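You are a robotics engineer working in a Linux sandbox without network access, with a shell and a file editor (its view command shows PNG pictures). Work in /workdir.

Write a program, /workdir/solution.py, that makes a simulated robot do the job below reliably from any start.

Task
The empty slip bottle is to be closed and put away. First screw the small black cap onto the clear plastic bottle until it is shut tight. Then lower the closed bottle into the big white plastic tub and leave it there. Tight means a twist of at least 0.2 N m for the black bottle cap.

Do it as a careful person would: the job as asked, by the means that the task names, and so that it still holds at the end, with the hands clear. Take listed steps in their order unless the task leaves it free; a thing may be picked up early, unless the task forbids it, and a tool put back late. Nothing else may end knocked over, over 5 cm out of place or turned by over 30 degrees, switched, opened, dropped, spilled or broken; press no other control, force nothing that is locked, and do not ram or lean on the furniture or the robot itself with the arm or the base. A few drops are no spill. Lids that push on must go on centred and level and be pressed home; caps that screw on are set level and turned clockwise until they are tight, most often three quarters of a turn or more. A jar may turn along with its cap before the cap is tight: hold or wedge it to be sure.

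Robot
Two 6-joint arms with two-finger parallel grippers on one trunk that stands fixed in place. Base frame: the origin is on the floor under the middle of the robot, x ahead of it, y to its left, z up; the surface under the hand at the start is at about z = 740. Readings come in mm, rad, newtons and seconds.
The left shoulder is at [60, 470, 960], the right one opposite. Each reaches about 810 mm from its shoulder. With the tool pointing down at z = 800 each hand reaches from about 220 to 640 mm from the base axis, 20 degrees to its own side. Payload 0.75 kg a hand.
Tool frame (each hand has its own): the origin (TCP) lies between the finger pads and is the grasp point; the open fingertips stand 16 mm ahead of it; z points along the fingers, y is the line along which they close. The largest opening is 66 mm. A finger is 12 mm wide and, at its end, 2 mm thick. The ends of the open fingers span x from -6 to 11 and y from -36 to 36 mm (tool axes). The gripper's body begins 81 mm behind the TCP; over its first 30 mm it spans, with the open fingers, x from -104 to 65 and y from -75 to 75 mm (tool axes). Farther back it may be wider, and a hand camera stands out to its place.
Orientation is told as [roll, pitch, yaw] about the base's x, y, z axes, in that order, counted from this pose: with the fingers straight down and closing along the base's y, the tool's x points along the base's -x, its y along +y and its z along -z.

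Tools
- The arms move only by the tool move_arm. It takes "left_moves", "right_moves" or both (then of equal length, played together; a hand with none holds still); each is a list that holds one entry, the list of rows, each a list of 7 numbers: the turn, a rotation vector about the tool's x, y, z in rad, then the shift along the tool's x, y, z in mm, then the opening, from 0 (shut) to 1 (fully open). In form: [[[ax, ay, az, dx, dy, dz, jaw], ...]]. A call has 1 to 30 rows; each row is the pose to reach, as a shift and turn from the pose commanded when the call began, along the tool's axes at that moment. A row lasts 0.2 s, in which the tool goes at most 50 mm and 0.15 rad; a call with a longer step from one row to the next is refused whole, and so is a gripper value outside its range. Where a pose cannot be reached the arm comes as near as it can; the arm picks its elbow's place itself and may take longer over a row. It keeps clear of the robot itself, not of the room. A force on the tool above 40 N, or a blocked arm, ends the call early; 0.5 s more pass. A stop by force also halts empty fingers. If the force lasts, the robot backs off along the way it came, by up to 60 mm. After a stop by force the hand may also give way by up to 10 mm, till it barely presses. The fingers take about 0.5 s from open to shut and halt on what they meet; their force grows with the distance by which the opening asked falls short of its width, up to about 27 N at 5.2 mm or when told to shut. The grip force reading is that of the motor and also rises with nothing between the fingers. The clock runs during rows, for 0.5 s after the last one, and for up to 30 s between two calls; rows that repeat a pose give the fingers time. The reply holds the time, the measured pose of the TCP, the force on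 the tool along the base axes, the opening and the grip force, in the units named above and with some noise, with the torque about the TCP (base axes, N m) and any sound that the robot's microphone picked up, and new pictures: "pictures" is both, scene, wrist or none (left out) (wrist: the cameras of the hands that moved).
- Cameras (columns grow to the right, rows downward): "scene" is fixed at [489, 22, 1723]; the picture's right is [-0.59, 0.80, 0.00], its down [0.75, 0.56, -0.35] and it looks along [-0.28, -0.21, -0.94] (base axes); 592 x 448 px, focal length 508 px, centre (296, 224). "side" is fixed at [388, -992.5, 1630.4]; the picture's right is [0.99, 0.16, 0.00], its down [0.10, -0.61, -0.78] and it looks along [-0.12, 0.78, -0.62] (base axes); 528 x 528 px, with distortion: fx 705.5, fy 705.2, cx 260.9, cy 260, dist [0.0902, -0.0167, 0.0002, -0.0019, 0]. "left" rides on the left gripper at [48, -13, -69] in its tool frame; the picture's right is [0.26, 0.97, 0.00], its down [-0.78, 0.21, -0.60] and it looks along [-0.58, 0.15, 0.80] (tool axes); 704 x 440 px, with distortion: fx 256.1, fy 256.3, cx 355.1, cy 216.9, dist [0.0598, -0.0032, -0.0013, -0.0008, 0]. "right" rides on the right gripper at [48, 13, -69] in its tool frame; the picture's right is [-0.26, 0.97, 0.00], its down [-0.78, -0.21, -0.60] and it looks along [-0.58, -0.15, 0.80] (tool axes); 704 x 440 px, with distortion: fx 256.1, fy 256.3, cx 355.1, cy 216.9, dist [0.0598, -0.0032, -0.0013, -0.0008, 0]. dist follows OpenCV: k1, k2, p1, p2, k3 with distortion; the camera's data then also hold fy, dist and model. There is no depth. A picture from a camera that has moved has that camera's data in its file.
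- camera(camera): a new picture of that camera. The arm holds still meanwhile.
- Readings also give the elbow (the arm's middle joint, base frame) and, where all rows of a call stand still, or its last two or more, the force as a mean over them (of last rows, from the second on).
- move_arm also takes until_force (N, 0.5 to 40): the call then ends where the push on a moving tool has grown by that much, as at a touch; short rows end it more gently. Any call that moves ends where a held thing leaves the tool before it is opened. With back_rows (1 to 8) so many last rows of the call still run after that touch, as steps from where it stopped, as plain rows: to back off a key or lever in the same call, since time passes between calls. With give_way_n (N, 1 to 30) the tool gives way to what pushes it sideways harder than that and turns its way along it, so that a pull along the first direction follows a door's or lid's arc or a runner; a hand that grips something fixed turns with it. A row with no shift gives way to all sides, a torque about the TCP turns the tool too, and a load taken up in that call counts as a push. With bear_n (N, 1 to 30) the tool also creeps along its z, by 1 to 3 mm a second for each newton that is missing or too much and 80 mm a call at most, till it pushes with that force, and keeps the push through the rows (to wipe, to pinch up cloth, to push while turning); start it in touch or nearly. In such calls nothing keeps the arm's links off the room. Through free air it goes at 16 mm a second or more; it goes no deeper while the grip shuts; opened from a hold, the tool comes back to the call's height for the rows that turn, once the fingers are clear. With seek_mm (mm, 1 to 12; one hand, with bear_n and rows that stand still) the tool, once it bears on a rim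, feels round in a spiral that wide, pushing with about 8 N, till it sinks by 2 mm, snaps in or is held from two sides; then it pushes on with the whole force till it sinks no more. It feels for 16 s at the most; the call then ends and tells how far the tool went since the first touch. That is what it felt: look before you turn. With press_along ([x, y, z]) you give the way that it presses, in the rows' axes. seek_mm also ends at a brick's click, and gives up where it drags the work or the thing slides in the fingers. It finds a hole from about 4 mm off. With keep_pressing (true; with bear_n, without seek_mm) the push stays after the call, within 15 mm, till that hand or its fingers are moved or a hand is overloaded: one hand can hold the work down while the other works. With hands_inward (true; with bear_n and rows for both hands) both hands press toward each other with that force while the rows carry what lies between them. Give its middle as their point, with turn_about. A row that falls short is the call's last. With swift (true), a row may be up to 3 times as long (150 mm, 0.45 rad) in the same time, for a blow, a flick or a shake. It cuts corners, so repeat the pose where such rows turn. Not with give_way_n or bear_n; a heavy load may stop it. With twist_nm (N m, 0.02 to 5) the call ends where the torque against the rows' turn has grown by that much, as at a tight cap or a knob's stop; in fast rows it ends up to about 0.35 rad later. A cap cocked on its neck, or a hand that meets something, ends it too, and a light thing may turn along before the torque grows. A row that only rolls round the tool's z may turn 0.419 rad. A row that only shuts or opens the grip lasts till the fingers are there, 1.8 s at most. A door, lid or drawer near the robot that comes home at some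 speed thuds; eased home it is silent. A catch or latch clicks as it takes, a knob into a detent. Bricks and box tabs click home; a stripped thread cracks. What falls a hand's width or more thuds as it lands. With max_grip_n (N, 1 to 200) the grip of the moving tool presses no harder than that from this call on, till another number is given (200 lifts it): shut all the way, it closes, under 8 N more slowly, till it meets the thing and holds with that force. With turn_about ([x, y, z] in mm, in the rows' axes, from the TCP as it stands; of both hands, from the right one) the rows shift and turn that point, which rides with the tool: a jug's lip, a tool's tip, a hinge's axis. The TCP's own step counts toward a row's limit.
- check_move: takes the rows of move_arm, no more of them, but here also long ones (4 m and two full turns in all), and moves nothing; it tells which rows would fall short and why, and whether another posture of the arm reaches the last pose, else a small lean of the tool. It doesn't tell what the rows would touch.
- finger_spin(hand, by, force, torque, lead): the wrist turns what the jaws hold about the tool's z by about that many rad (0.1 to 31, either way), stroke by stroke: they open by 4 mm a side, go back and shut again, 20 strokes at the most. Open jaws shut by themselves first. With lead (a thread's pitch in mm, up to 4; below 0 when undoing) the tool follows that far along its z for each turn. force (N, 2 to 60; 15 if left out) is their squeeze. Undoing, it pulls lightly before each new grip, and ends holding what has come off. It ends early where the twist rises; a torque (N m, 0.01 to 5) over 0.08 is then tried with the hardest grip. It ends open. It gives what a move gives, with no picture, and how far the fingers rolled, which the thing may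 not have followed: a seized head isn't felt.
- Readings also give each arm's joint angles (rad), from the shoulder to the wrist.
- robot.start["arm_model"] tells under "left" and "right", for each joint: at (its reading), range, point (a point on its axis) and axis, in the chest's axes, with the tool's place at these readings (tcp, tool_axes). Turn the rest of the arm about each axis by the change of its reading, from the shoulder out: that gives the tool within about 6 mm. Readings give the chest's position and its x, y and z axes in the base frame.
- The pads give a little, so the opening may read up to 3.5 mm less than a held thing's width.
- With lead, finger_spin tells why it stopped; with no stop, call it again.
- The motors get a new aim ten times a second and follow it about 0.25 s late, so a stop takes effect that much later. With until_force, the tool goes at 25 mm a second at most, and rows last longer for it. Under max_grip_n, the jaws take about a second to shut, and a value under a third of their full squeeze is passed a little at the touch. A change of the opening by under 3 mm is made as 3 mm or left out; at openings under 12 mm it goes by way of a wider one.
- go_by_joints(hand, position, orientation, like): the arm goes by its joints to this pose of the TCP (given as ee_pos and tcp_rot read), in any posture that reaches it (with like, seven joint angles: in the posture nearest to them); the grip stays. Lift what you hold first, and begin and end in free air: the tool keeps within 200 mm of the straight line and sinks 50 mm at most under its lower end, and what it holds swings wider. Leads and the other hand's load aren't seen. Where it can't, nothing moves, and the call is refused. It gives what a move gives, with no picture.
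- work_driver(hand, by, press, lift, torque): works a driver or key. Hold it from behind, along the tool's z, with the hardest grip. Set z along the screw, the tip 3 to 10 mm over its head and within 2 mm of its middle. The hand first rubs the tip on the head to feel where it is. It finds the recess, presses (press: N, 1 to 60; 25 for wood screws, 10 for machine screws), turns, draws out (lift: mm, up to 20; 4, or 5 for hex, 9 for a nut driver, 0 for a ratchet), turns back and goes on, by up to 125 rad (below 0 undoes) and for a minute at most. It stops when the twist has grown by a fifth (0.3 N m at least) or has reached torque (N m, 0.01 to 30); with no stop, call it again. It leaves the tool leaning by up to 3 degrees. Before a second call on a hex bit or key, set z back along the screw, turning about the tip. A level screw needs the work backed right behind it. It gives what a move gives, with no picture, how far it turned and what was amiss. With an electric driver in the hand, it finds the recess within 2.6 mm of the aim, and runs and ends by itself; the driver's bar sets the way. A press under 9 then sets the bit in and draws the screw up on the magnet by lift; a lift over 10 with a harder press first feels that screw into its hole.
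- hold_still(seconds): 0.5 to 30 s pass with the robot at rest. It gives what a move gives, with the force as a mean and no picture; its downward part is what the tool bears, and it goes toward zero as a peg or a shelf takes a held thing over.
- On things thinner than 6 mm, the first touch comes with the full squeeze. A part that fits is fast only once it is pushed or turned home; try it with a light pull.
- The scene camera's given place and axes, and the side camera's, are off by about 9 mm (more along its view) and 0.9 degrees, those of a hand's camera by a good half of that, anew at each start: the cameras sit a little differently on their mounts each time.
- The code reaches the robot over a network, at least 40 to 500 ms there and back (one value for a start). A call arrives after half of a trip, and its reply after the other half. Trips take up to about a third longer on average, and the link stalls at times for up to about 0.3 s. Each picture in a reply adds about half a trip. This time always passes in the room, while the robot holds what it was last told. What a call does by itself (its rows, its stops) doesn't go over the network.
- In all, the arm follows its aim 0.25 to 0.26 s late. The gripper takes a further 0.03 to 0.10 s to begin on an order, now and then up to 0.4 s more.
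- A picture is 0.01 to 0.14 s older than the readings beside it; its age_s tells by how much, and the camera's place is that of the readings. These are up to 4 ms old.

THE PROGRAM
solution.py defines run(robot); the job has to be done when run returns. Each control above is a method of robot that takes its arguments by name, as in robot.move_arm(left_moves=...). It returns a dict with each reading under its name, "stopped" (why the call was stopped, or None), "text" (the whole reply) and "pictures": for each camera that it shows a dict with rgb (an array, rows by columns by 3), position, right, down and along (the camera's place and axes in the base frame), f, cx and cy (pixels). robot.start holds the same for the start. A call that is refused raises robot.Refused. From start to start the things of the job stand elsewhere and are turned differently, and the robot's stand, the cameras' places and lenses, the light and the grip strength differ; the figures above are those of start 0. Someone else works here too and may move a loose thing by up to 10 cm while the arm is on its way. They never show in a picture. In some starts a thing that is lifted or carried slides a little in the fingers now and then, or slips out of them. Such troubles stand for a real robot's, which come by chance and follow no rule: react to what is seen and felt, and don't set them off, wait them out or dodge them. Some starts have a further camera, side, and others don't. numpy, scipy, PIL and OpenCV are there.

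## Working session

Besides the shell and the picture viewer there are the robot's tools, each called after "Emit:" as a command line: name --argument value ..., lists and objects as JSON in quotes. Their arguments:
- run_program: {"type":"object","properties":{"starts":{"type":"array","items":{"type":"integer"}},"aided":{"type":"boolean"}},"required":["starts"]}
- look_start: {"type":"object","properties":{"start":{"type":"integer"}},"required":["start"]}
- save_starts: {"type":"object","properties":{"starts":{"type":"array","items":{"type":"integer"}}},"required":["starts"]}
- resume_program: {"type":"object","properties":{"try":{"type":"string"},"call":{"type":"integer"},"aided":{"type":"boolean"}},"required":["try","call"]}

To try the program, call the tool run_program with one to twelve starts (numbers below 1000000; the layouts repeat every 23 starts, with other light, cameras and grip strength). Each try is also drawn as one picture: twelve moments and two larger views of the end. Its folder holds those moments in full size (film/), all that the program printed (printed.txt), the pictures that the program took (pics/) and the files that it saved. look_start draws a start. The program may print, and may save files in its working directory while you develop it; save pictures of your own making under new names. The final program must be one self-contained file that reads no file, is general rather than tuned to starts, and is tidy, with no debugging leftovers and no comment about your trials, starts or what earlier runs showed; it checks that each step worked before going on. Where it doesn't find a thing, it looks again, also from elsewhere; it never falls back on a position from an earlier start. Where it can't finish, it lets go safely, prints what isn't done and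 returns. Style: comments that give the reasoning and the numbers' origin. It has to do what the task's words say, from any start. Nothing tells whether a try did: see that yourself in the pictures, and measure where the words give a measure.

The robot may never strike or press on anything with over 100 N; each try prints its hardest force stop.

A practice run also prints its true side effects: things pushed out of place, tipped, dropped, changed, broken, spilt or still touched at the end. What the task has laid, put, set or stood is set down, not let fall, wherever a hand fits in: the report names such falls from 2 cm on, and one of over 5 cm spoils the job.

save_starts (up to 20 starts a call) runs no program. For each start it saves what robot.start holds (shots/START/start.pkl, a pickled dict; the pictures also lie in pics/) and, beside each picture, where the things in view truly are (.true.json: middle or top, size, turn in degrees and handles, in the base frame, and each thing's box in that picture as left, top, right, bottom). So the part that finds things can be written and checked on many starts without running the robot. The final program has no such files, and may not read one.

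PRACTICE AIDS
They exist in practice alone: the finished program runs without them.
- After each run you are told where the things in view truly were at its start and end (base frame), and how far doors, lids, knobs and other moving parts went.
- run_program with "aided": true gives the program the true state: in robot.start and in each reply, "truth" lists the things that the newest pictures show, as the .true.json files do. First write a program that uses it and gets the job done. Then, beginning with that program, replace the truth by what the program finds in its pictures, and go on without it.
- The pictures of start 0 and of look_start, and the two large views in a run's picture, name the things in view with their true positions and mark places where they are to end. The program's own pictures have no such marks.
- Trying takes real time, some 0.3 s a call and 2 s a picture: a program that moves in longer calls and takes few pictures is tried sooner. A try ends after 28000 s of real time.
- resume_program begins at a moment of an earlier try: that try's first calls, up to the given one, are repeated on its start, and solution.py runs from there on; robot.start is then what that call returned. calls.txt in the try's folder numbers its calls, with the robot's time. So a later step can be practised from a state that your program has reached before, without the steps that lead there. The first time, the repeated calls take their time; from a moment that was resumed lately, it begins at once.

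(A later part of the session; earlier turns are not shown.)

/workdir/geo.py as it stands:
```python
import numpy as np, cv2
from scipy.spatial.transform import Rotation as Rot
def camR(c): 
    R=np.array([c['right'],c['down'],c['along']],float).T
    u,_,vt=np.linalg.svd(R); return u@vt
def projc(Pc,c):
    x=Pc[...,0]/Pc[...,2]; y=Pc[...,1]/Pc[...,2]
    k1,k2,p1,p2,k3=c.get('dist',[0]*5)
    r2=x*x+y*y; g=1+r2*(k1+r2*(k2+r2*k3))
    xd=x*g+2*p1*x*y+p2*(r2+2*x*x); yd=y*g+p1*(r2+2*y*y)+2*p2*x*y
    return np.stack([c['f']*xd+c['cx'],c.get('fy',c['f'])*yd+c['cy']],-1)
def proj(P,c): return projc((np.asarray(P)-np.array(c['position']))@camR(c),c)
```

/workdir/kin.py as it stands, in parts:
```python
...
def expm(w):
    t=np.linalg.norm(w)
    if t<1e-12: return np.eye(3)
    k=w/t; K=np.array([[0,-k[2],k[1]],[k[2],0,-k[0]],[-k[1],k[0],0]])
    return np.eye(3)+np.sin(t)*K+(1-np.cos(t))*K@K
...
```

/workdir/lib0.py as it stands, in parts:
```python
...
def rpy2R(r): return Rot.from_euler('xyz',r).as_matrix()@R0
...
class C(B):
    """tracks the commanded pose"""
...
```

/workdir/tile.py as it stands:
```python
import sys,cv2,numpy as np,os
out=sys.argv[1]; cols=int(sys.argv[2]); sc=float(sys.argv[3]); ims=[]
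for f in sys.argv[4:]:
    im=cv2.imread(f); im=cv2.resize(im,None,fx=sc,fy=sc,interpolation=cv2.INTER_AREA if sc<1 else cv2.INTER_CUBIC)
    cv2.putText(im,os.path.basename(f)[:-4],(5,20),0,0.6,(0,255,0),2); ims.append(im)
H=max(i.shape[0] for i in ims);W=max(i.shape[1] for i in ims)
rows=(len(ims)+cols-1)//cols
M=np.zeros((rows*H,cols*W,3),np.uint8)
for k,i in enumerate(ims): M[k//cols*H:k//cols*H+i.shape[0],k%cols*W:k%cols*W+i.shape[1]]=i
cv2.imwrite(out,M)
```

```bash
cd /workdir
cat > fit0.py <<'E'
import pickle,cv2,numpy as np
from geo import *; from kin import expm
from scipy.ndimage import map_coordinates
from scipy.optimize import least_squares
def contour(prof,C,ds=3.0,thetas=None):
    """prof: list of (r,z) bottom->top; C camera in object frame. returns list of (seg,kind,param)"""
    out=[]; d=np.hypot(C[0],C[1]); ph=np.arctan2(C[1],C[0]); h=C[2]
    P=[];T=[];N=[];L=[]
    full=[(0,prof[0][1])]+list(prof)+[(0,prof[-1][1])]
    def facing(i,th):
        (r0,z0),(r1,z1)=full[i],full[i+1]
        return (z1-z0)*(d*np.cos(th-ph)-r0)-(r1-r0)*(h-z0)
    for i in range(1,len(full)-2):
        (r0,z0),(r1,z1)=full[i],full[i+1]; dz=z1-z0; dr=r1-r0
        c=(r0+dr*(h-z0)/dz)/d
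        if abs(c)>=1: continue
        n=max(1,int(np.hypot(dr,dz)/ds)); t=(np.arange(n)+.5)/n
        for sg in(1,-1):
            th=ph+sg*np.arccos(c); e=np.array([np.cos(th),np.sin(th),0]); z=np.array([0,0,1.])
            for tt in t: P.append(e*(r0+dr*tt)+z*(z0+dz*tt)); T.append(e*dr+z*dz); N.append(e*dz-z*dr); L.append(('s',i-1,tt,th))
    for i in range(1,len(full)-1):
        r,z=full[i]; n=int(2*np.pi*r/ds); th=ph+(np.arange(n)+.5)*2*np.pi/n
        a=facing(i-1,th); b=facing(i,th)
        for t in th[a*b<0]:
            e=np.array([np.cos(t),np.sin(t),0]); P.append(e*r+[0,0,z]); T.append([-e[1],e[0],0]); N.append(e); L.append(('c',i-1,0,t))
    return np.array(P),np.array(T),np.array(N),L
def draw(im,uv,S,x0,y0,col=(0,255,0)):
    for u,v in uv: cv2.circle(im,(int((u-x0+.5)*S),int((v-y0+.5)*S)),1,col,-1)
E
python3 - <<'E'
from fit0 import *
st,log=pickle.load(open('runs/004_start4/log.pkl','rb'))
cams=[r for t,r in log if t.startswith('cam left')]
ims=[]
for r,(x0,y0) in zip([cams[-3],cams[-2],cams[-1]],[(280,30),(280,0),(280,60)]):
    c=r['pictures']['left']; im=c['rgb'][:,:,::-1]
    S=4
    cr=cv2.resize(im[y0:y0+270,x0:x0+155],None,fx=S,fy=S,interpolation=cv2.INTER_CUBIC)
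    ims.append(cr)
cv2.imwrite('v/t.png',np.hstack(ims))
E
```

```text
(no output)
```

View /workdir/v/t.png

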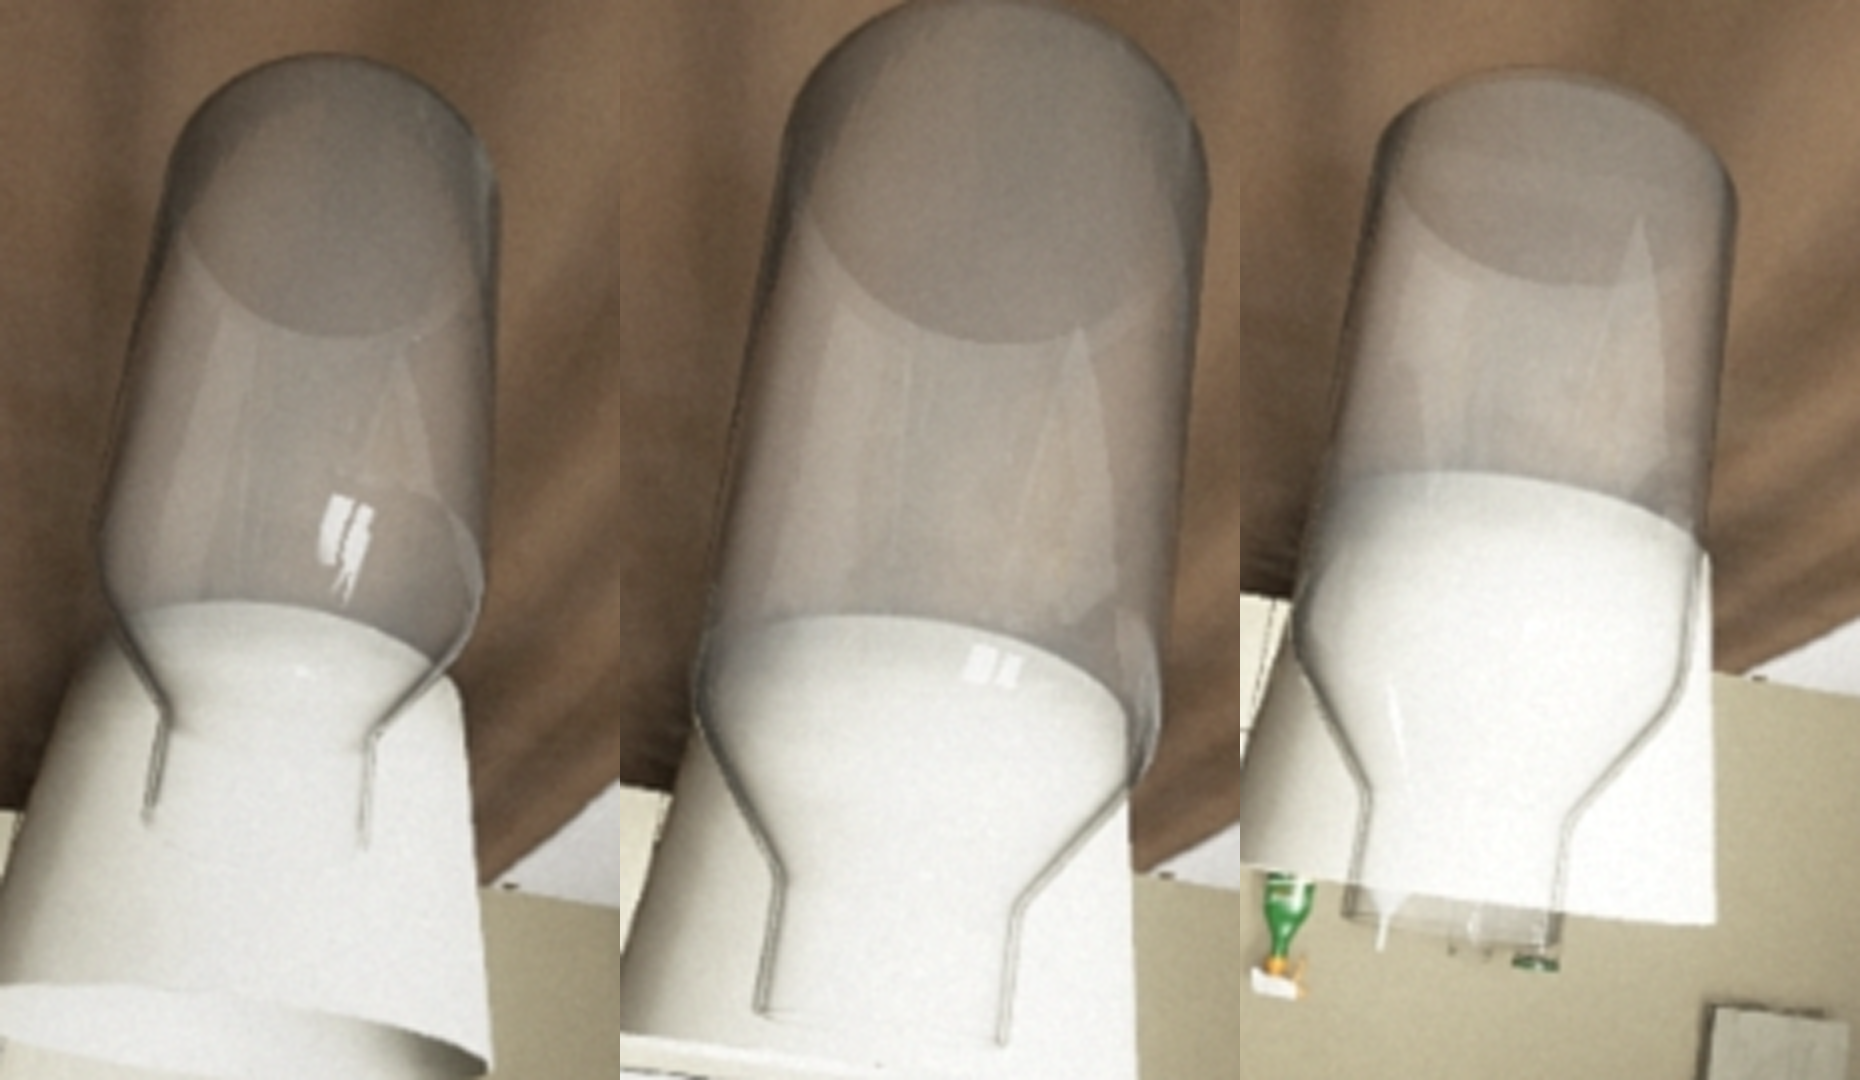

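```bash
cd /workdir; cat >> fit0.py <<'E'
def frame(a):
    a=a/np.linalg.norm(a); x=np.cross([0,1,0.],a) if abs(a[1])<.9 else np.cross([1.,0,0],a); x/=np.linalg.norm(x); return np.c_[x,np.cross(a,x),a]
def outline(prof,p,a,c,ds=3.):
    """p,a in camera frame"""
    F=frame(a); P,T,N,L=contour(prof,-F.T@p,ds)
    Pc=P@F.T+p; uv=projc(Pc,c); t=projc(Pc+0.01*(T@F.T)/np.linalg.norm(T,axis=1)[:,None],c)-uv
    n=np.c_[t[:,1],-t[:,0]]; n/=np.linalg.norm(n,axis=1)[:,None]
    o=projc(Pc+0.01*(N@F.T),c)-uv; n*=np.sign((o*n).sum(1))[:,None]
    return Pc,uv,n,L
def logim(rgb,s=0.7): return cv2.GaussianBlur(np.log(rgb.astype(np.float32).mean(2)+8),(0,0),s)
def resp(G,uv,n,S,st=0.25):
    s=np.arange(-S-.5,S+.5+1e-6,st); X=uv[:,None,:]+s[None,:,None]*n[:,None,:]
    t=np.c_[-n[:,1],n[:,0]]; v=0
    for k in(-1.5,0,1.5):
        Y=X+k*t[:,None,:]; v=v+map_coordinates(G,[Y[...,1],Y[...,0]],order=1,mode='nearest')/3
    k=int(round(1/st)); return s[k//2:-k//2],v[:,k:]-v[:,:-k]
E
cat > prof.py <<'E'
from fit0 import *
np.set_printoptions(linewidth=200,suppress=True,precision=2)
st,log=pickle.load(open('runs/004_start4/log.pkl','rb'))
cams=[r for t,r in log if t.startswith('cam left')]
st0,log0=pickle.load(open('runs/003_start0/log.pkl','rb'))
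cams0=[r for t,r in log0 if t.startswith('cam left')]
views=[cams[-3],cams[-2],cams[-1],cams0[1],cams0[2],cams0[3],cams[2]]
def mk(x): return [(x[0],0),(33,x[1]),(33,x[2]),(x[3],x[4]),(x[5],x[6]),(x[5],130)]
x=np.array([31,2,84,31,91,17,110.])
poses=[]
for r in views:
    c=r['pictures']['left']; b=[t for t in r['truth'] if t['name']=='slip bottle'][0]
    Rc=camR(c); p=Rc.T@(np.array([*b['centre'][:2],739])-c['position']); a=Rc.T@[0,0,1.]
    G=logim(c['rgb']); gx=cv2.Sobel(G,cv2.CV_32F,1,0)/8; gy=cv2.Sobel(G,cv2.CV_32F,0,1)/8
    best=(-9,)
    for dx in range(-15,16,3):
      for dy in range(-15,16,3):
        for dz in range(-12,13,4):
            pp=p+[dx,dy,dz]; Pc,uv,n,L=outline(mk(x),pp,a,c,5)
            o=np.mgrid[-20:21:2,-20:21:2].reshape(2,-1).T
            q=np.round(uv[None]+o[:,None]).astype(int); q[...,0]=q[...,0].clip(0,703); q[...,1]=q[...,1].clip(0,439)
            v=np.tanh((gx[q[...,1],q[...,0]]*n[:,0]+gy[q[...,1],q[...,0]]*n[:,1])/0.03).mean(1); k=v.argmax()
            if v[k]>best[0]: best=(v[k],pp,o[k])
    v,pp,o=best; m=pp+65*a; u=m/np.linalg.norm(m); m2=m+np.r_[o*m[2]/256,0]; u2=m2/np.linalg.norm(m2); E=expm(np.cross(u,u2))
    poses.append([E@pp,E@a,G,c]); print(v,pp-p,o)
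def dpose(p,a,d):
    F=frame(a); E=expm(F[:,0]*d[3]/100+F[:,1]*d[4]/100); m=p+65*a; a2=E@a; return m+d[:3]-65*a2,a2
for it,(S,sig) in enumerate([(6,3),(5,2.5),(4,2),(3,1.5),(3,1.2),(3,1),(2,1),(2,.8),(2,.8),(2,.8)]):
    data=[]
    for p,a,G,c in poses:
        Pc,uv,n,L=outline(mk(x),p,a,c,2); s,R=resp(G,uv,n,S)
        W=np.maximum(R,0)**3*np.exp(-s**2/2/sig**2); t=(W*s).sum(1)/(W.sum(1)+1e-12); w=np.tanh(np.maximum(R,0).max(1)/0.03)*(uv[:,1]>2)
        data.append((uv+t[:,None]*n,n,w,L))
    def res(z):
        xx=z[:7] if it>2 else x; pr=mk(xx); out=[(z[:7]-x)*0.1]
        for k,((p,a,G,c),(tg,n,w,L)) in enumerate(zip(poses,data)):
            p2,a2=dpose(p,a,z[7+5*k:12+5*k]); F=frame(a); F=np.c_[np.cross(F[:,1],a2),F[:,1]-a2*(a2@F[:,1]),a2]; F/=np.linalg.norm(F,axis=0)
            pr_=np.array(pr+[pr[-1]]); i=np.array([l[1] for l in L]); tt=np.array([l[2] for l in L])[:,None]; th=np.array([l[3] for l in L])
            rz=pr_[i]*(1-tt)+pr_[i+1]*tt
            P=np.c_[rz[:,0]*np.cos(th),rz[:,0]*np.sin(th),rz[:,1]]@F.T+p2
            out.append(((projc(P,c)-tg)*n).sum(1)*w)
        return np.concatenate(out)
    z=least_squares(res,np.r_[x,np.zeros(5*len(poses))],loss='cauchy',f_scale=0.5).x
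    x=z[:7]
    for k in range(len(poses)): poses[k][:2]=dpose(*poses[k][:2],z[7+5*k:12+5*k])
    print(it,x,np.median(abs(res(np.r_[x,np.zeros(5*len(poses))]))))
ims=[]
for p,a,G,c in poses:
    Pc,uv,n,L=outline(mk(x),p,a,c,3); x0=int(uv[:,0].mean()-75); y0=max(0,int(uv[:,1].min()-5)); S=3
    cr=cv2.resize(c['rgb'][y0:y0+275,x0:x0+150,::-1],None,fx=S,fy=S,interpolation=cv2.INTER_CUBIC); cr=cv2.copyMakeBorder(cr,0,825-cr.shape[0],0,0,0); draw(cr,uv,S,x0,y0); ims.append(cr)
    print('tilt err',np.degrees(np.cross(camR(c)@a,[0,0,1])),'pos',camR(c)@p+c['position'])
cv2.imwrite('v/t.png',np.hstack([ims[i] for i in(1,3,4,6)]))
E
time python3 prof.py
```

```text
0.6554577226435486 [15. -6. -4.] [-14  14]
0.508637405045745 [12. 12. -4.] [-14 -20]
0.4472577550488322 [15.  6. -4.] [-14  -8]
0.5821191145551681 [ 0.  6. -8.] [  4 -20]
0.6777525352462672 [12.  9.  0.] [-10 -16]
0.7440617977478166 [15.  9.  8.] [ -2 -16]
0.6487534822868288 [ 9. 12.  0.] [-10 -16]
0 [ 31.   2.  84.  31.  91.  17. 110.] 0.3140833658419114
1 [ 31.   2.  84.  31.  91.  17. 110.] 0.29307196901453303
2 [ 31.   2.  84.  31.  91.  17. 110.] 0.2634365933322296
3 [ 31.43   2.53  85.08  31.44  90.32  16.9  112.18] 0.20708536407672512
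4 [ 31.57   2.89  85.27  31.71  89.74  16.9  112.71] 0.1863084700839037
5 [ 31.41   3.07  85.37  31.87  89.4   16.88 112.92] 0.16774808009986833
6 [ 31.31   3.2   85.33  31.95  89.22  16.84 113.  ] 0.1657005948837027
7 [ 31.26   3.28  85.34  32.04  89.09  16.85 113.04] 0.1436623212344926
8 [ 31.24   3.3   85.32  32.12  88.97  16.84 113.07] 0.14519314965138666
9 [ 31.24   3.31  85.17  32.2   88.83  16.84 113.11] 0.14369209702710903
tilt err [ 1.31 -0.9   0.  ] pos [388.27  30.6  739.66]
tilt err [ 1.52 -1.26  0.  ] pos [386.89  31.69 739.08]
tilt err [-0.14 -1.49  0.  ] pos [388.37  32.03 738.49]
tilt err [ 2.32 -4.19  0.  ] pos [423.39  52.27 742.32]
tilt err [ 2.02 -5.4   0.  ] pos [495.59  48.91 735.83]
tilt err [ 1.53 -6.07  0.  ] pos [494.73  57.27 729.79]
tilt err [ 0.89  0.07 -0.  ] pos [383.71  30.91 740.06]
real	0m22.501s
user	0m31.291s
sys	0m0.196s
```

View /workdir/v/t.png

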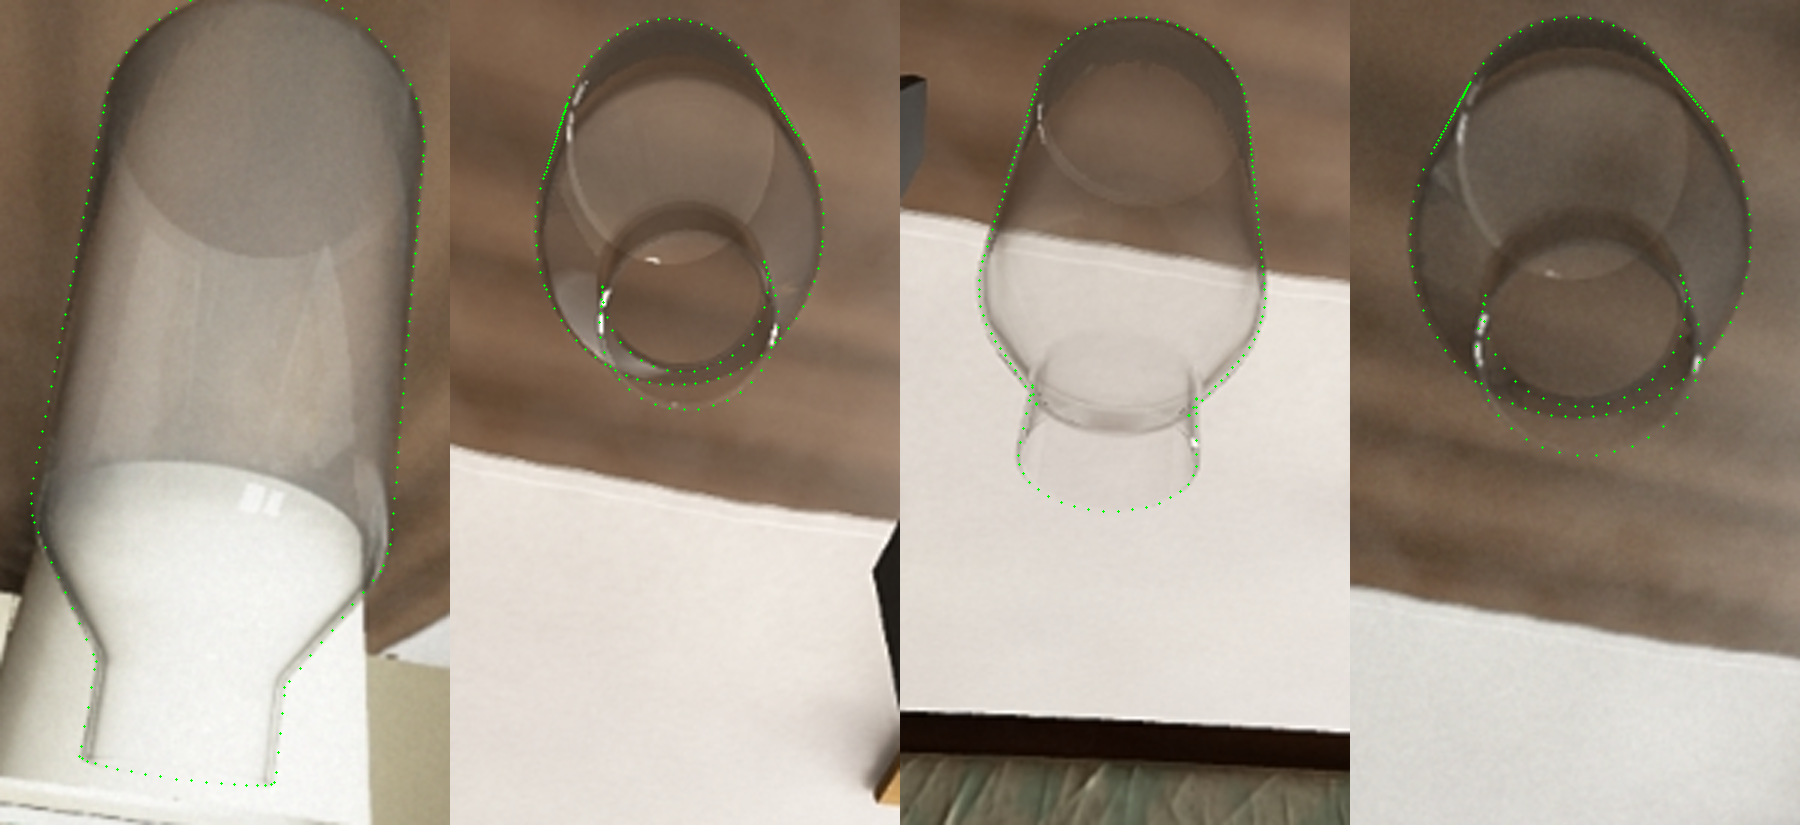

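```bash
cd /workdir
python3 - <<'E'
import pickle,cv2,numpy as np
st,log=pickle.load(open('runs/003_start0/log.pkl','rb'))
cams=[r for t,r in log if t.startswith('cam left')]
g=lambda im:(255*(im/255.)**0.5).astype(np.uint8)
A=[cv2.resize(g(cams[k]['pictures']['left']['rgb'][90:260,190:500,::-1]),None,fx=3,fy=3,interpolation=cv2.INTER_CUBIC) for k in (5,7)]
d=pickle.load(open('shots/9/start.pkl','rb'))
B=[cv2.resize(g(d['pictures'][h]['rgb'][110:280,190:500,::-1]),None,fx=3,fy=3,interpolation=cv2.INTER_CUBIC) for h in ('left','right')]
cv2.imwrite('v/t.png',np.vstack([np.hstack(A),np.hstack(B)]))
E
```

```text
(no output)
```

View /workdir/v/t.png

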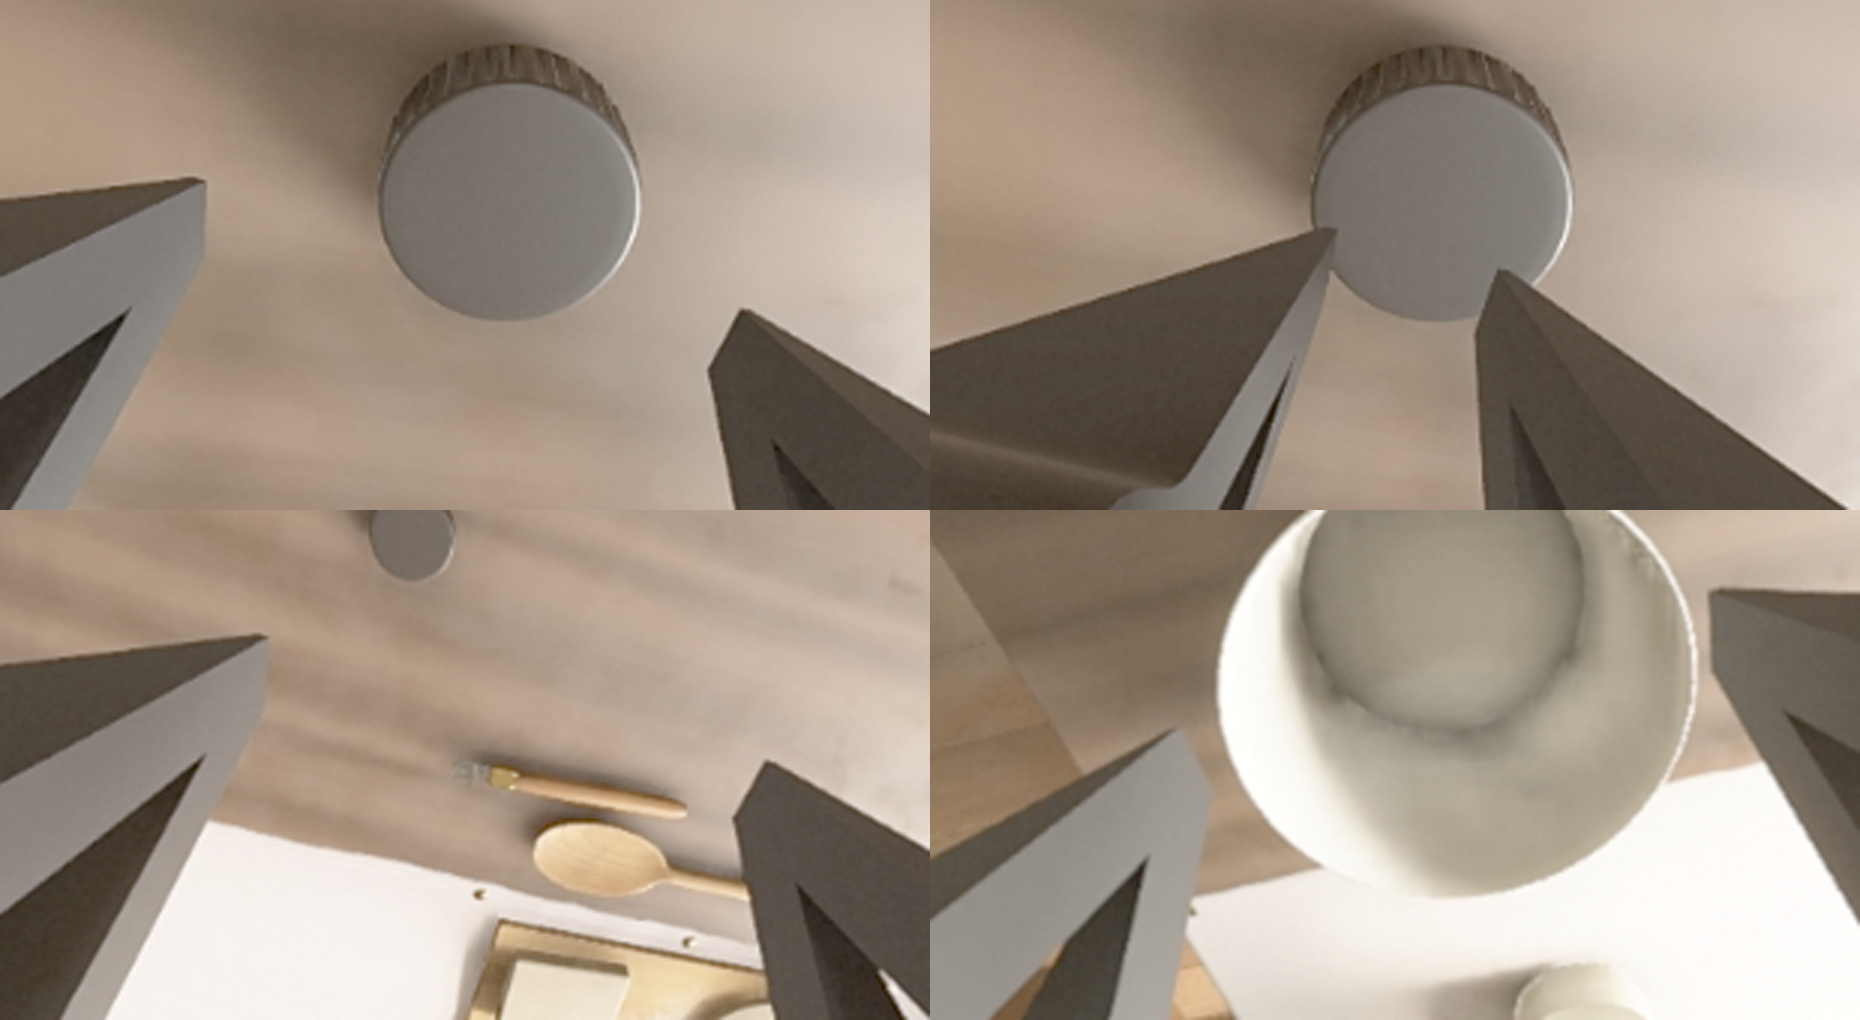

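```bash
cd /workdir; cat > fing.py <<'E'
from fit0 import *
from lib0 import rpy2R
np.set_printoptions(linewidth=200,suppress=True,precision=2)
def mount(rep,h,c):
    R=rpy2R(rep[h+'_tcp_rot']); return R.T@(np.array(c['position'])-rep[h+'_ee_pos']), R.T@camR(c)
# model: tip +x (xa), tip -x (xb), tip z, tip thickness, outer edge slopes (dx,dy per mm back), inner edge slopes, inner y offset
m0=np.array([6,-6,16,2,0.2,0.35,-0.2,0.0,0.])
def segs(m,w):
    xa,xb,z,th,ox,oy,ix,iy,y0=m; out=[]
    for sg in(-1,1):
        y=w/2+y0; f=lambda *p:np.array([p[0],sg*p[1],p[2]])
        out+=[(f(xa+45*ox,y+th+45*oy,z-45),f(xa,y+th,z),-sg),(f(xa,y,z),f(xb,y,z),-sg),(f(xb,y,z),f(xb+45*ix,y+45*iy,z-45),-sg)]
    return out
def pts(m,w,t,R,c):
    UV=[];N=[]
    for k,(a,b,sg) in enumerate(segs(m,w)):
        n=6 if k%3==1 else 14; s=np.linspace(.15,.85,n) if k%3==1 else np.linspace(.04,.96,n)
        P=a+s[:,None]*(b-a); uv=projc((P-t)@R,c); d=projc((P+(b-a)*1e-3-t)@R,c)-uv; d/=np.linalg.norm(d,axis=1)[:,None]
        UV.append(uv); N.append(sg*np.c_[d[:,1],-d[:,0]])
    return np.vstack(UV),np.vstack(N)
if __name__=='__main__':
    st,log=pickle.load(open('runs/003_start0/log.pkl','rb'))
    c=st['pictures']['left']; t0,Rm=mount(st,'left',c); print(t0,Rm.T); print(*mount(st,'right',st['pictures']['right']))
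    z=lambda X,Y,o=0:np.array([190+(X-o)/3-.5,90+Y/3-.5])
    obs={66:[(z(0,200),z(195,177)),(z(206,182),z(204,255)),(z(204,255),z(72,510)),(z(930,415),z(750,310)),(z(742,309),z(708,372)),(z(708,372),z(735,510))],
         20.1:[(z(930,350,930),z(1325,228,930)),(z(1337,230,930),z(1332,280,930)),(z(1332,280,930),z(1255,510,930)),(z(1855,510,930),z(1507,270,930)),(z(1498,270,930),z(1475,335,930)),(z(1475,335,930),z(1485,510,930))]}
    def res(x):
        out=[]; m=x[:9]; t=t0+x[9:12]
        for w,o in obs.items():
            for k,((a,b,sg),(p,q)) in enumerate(zip(segs(m,w),o)):
                A,B=projc((np.array([a,b]) - t)@Rm,c) if k%3==1 else projc((np.array([a*.5+b*.5,b] if k%3==0 else [a,a*.5+b*.5]) - t)@Rm,c)
                d=(B-A)/np.linalg.norm(B-A); n=np.array([d[1],-d[0]])
                out+=[(p-A)@n,(q-A)@n]
                if k%3==0: out+=[(q-B)@d*.5]
        return np.r_[out,(m[2]-16)*10,(m[0]+m[1])*10]
    r=least_squares(res,np.r_[m0,0,0,0]); print(r.x,abs(r.fun).max()); m=r.x[:9]
    D=[]
    for s in range(40):
        d=pickle.load(open(f'shots/{s}/start.pkl','rb'))
        for h in('left','right'):
            c=d['pictures'][h]; t,R=mount(d,h,c); G=logim(c['rgb']); gx=cv2.Sobel(G,cv2.CV_32F,1,0)/8; gy=cv2.Sobel(G,cv2.CV_32F,0,1)/8
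            best=(-9,)
            for dx in range(-9,10,3):
              for dy in range(-9,10,3):
                for dz in range(-10,11,2):
                    uv,n=pts(m,66,t+[dx,dy,dz],R,c); o=np.mgrid[-5:6,-5:6].reshape(2,-1).T
                    q=np.round(uv[None]+o[:,None]).astype(int); q[...,0]=q[...,0].clip(0,703); q[...,1]=q[...,1].clip(0,439)
                    v=np.tanh((gx[q[...,1],q[...,0]]*n[:,0]+gy[q[...,1],q[...,0]]*n[:,1])/0.1).mean(1); k=v.argmax()
                    if v[k]>best[0]: best=(v[k],np.array([dx,dy,dz])-R@np.r_[o[k]*95/256,0])
            D.append([s,h,c,G,t,R,np.r_[best[1],0,0,0],best[0]])
    pickle.dump((m,D),open('fing.pkl','wb')); print(np.array([d[7] for d in D]))
E
time python3 fing.py
cat > fing2.py <<'E'
from fing import *
m,D=pickle.load(open('fing.pkl','rb'))
for it,(S,sig) in enumerate([(5,3),(4,2),(3,1.5),(3,1.2),(2,1),(2,1),(2,1),(2,1)]):
    H=np.zeros((9,9)); g=np.zeros(9); keep=[]; allr=[]
    for d in D:
        s_,h,c,G,t,R,x,_=d
        f=lambda m,x:pts(m,66,t+x[:3],expm(x[3:])@R,c)
        uv,n=f(m,x); s,Rr=resp(G,uv,n,S); W=np.maximum(Rr,0)**3*np.exp(-s**2/2/sig**2); e=(W*s).sum(1)/(W.sum(1)+1e-12)
        w=np.tanh(np.maximum(Rr,0).max(1)/0.1)/(1+(e/sig*1.5)**2)/0.5**2*(uv[:,0]>3)*(uv[:,0]<700)*(uv[:,1]<436); allr.append(e)
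        Jx=np.array([((f(m,x+1e-4*np.eye(6)[k])[0]-uv)*n).sum(1)/1e-4 for k in range(6)]).T
        Jm=np.array([((f(m+1e-4*np.eye(9)[k],x)[0]-uv)*n).sum(1)/1e-4 for k in range(9)]).T
        P=np.diag(1/np.array([3,3,3,.006,.006,.006])**2); A=Jx.T@(w[:,None]*Jx)+P; B=Jx.T@(w[:,None]*Jm); a=Jx.T@(w*e)-P@x
        H+=Jm.T@(w[:,None]*Jm)-B.T@np.linalg.solve(A,B); g+=Jm.T@(w*e)-B.T@np.linalg.solve(A,a); keep.append((A,B,a))
    H[8,8]+=1e6; g[8]-=1e6*m[8]
    dm=np.linalg.solve(H,g)*(it>1); m=m+dm
    for d,(A,B,a) in zip(D,keep): d[6]=d[6]+np.linalg.solve(A,a-B@dm)
    X=np.array([d[6] for d in D]); X[:,3:]*=57.3
    print(np.round(m,3).tolist(),'res',np.median(abs(np.array(allr))),'mean',X.mean(0),'sd',X.std(0))
print(X[:2], X[0::2].mean(0), X[1::2].mean(0), abs(X).max(0)); print(np.median(np.array(allr)[0::2],0)); print(np.sqrt(np.diag(np.linalg.inv(A))))
E
python3 fing2.py
```

```text
[ 48.15 -13.28 -68.33] [[ 0.26  0.97 -0.  ]
 [-0.77  0.21 -0.6 ]
 [-0.58  0.16  0.8 ]]
[ 47.78  13.08 -68.59] [[-0.25 -0.77 -0.58]
 [ 0.97 -0.21 -0.15]
 [-0.   -0.6   0.8 ]]
[ 4.86 -4.86 16.    1.3   0.23  0.4  -0.37  0.09 -0.04 -1.69  2.8   0.23] 1.220781665203733
[0.73 0.67 0.79 0.66 0.81 0.86 0.71 0.69 0.73 0.61 0.71 0.62 0.77 0.79 0.7  0.67 0.85 0.71 0.81 0.72 0.89 0.66 0.82 0.57 0.79 0.66 0.84 0.68 0.88 0.65 0.92 0.69 0.79 0.64 0.88 0.68 0.91 0.8  0.88
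 0.78 0.83 0.58 0.73 0.65 0.73 0.64 0.76 0.62 0.78 0.8  0.74 0.81 0.68 0.49 0.87 0.72 0.79 0.47 0.86 0.76 0.7  0.52 0.86 0.69 0.88 0.82 0.85 0.67 0.8  0.66 0.7  0.53 0.92 0.73 0.88 0.7  0.76 0.56
 0.69 0.61]
[4.857, -4.857, 16.0, 1.298, 0.229, 0.398, -0.374, 0.091, -0.039] res 1.020121678378172 mean [-2.7  -0.78 -0.59 -0.43 -0.4  -0.25] sd [4.31 3.31 5.18 0.37 0.27 0.37]
[4.857, -4.857, 16.0, 1.298, 0.229, 0.398, -0.374, 0.091, -0.039] res 0.47141244776933117 mean [-2.48 -0.92 -0.42 -0.49 -0.58 -0.31] sd [4.25 3.35 5.25 0.41 0.29 0.44]
[7.922, -1.833, 17.49, 1.616, 0.209, 0.415, -0.372, 0.099, -0.0] res 0.3583933387317701 mean [ 0.   -0.45 -0.   -0.22 -0.   -0.19] sd [4.24 3.26 5.31 0.32 0.26 0.41]
[7.927, -1.919, 17.705, 1.47, 0.208, 0.415, -0.357, 0.096, -0.0] res 0.1638958716558167 mean [ 0.   -0.31 -0.   -0.13 -0.   -0.16] sd [4.21 3.2  5.31 0.32 0.25 0.4 ]
[7.947, -1.946, 17.77, 1.369, 0.208, 0.414, -0.351, 0.094, -0.0] res 0.10916194546820393 mean [ 0.   -0.24 -0.   -0.1  -0.   -0.14] sd [4.2  3.18 5.3  0.31 0.25 0.39]
[7.95, -1.953, 17.789, 1.353, 0.208, 0.413, -0.349, 0.094, -0.0] res 0.10117789339904254 mean [ 0.   -0.22 -0.   -0.08 -0.   -0.14] sd [4.2  3.18 5.28 0.31 0.25 0.39]
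[7.95, -1.953, 17.794, 1.35, 0.208, 0.413, -0.348, 0.094, -0.0] res 0.09919261506928001 mean [ 0.   -0.22 -0.   -0.08 -0.   -0.13] sd [4.2  3.18 5.26 0.31 0.25 0.39]
[7.954, -1.95, 17.79, 1.344, 0.208, 0.413, -0.348, 0.094, -0.0] res 0.09790216410489416 mean [ 0.   -0.21 -0.   -0.08 -0.   -0.13] sd [4.2  3.17 5.25 0.31 0.25 0.38]
[[ 1.42  2.1   1.75 -0.43 -0.   -0.07]
 [-1.06 -0.47  2.99 -0.37 -0.02 -0.16]] [ 0.07 -0.37 -0.27 -0.1   0.03 -0.05] [-0.07 -0.05  0.27 -0.05 -0.03 -0.21] [10.87  7.25 11.75  1.26  0.59  1.35]
[-0.03  0.03  0.   -0.02  0.03  0.    0.05  0.02  0.04  0.03  0.05  0.06  0.04  0.07 -0.19 -0.09 -0.07  0.    0.    0.    0.03  0.04  0.    0.01  0.   -0.01 -0.   -0.03  0.    0.01  0.04  0.04  0.08
  0.07  0.11  0.03  0.04 -0.04 -0.07 -0.06 -0.07 -0.07 -0.06 -0.06 -0.06 -0.08 -0.05 -0.07  0.07  0.03  0.05  0.02  0.04  0.   -0.06 -0.03 -0.1  -0.11 -0.03 -0.05 -0.06 -0.06 -0.04 -0.01 -0.06 -0.
  0.06 -0.03]
[0.14 0.35 0.22 0.   0.   0.  ]
real	0m51.591s
user	0m50.397s
sys	0m1.066s
```

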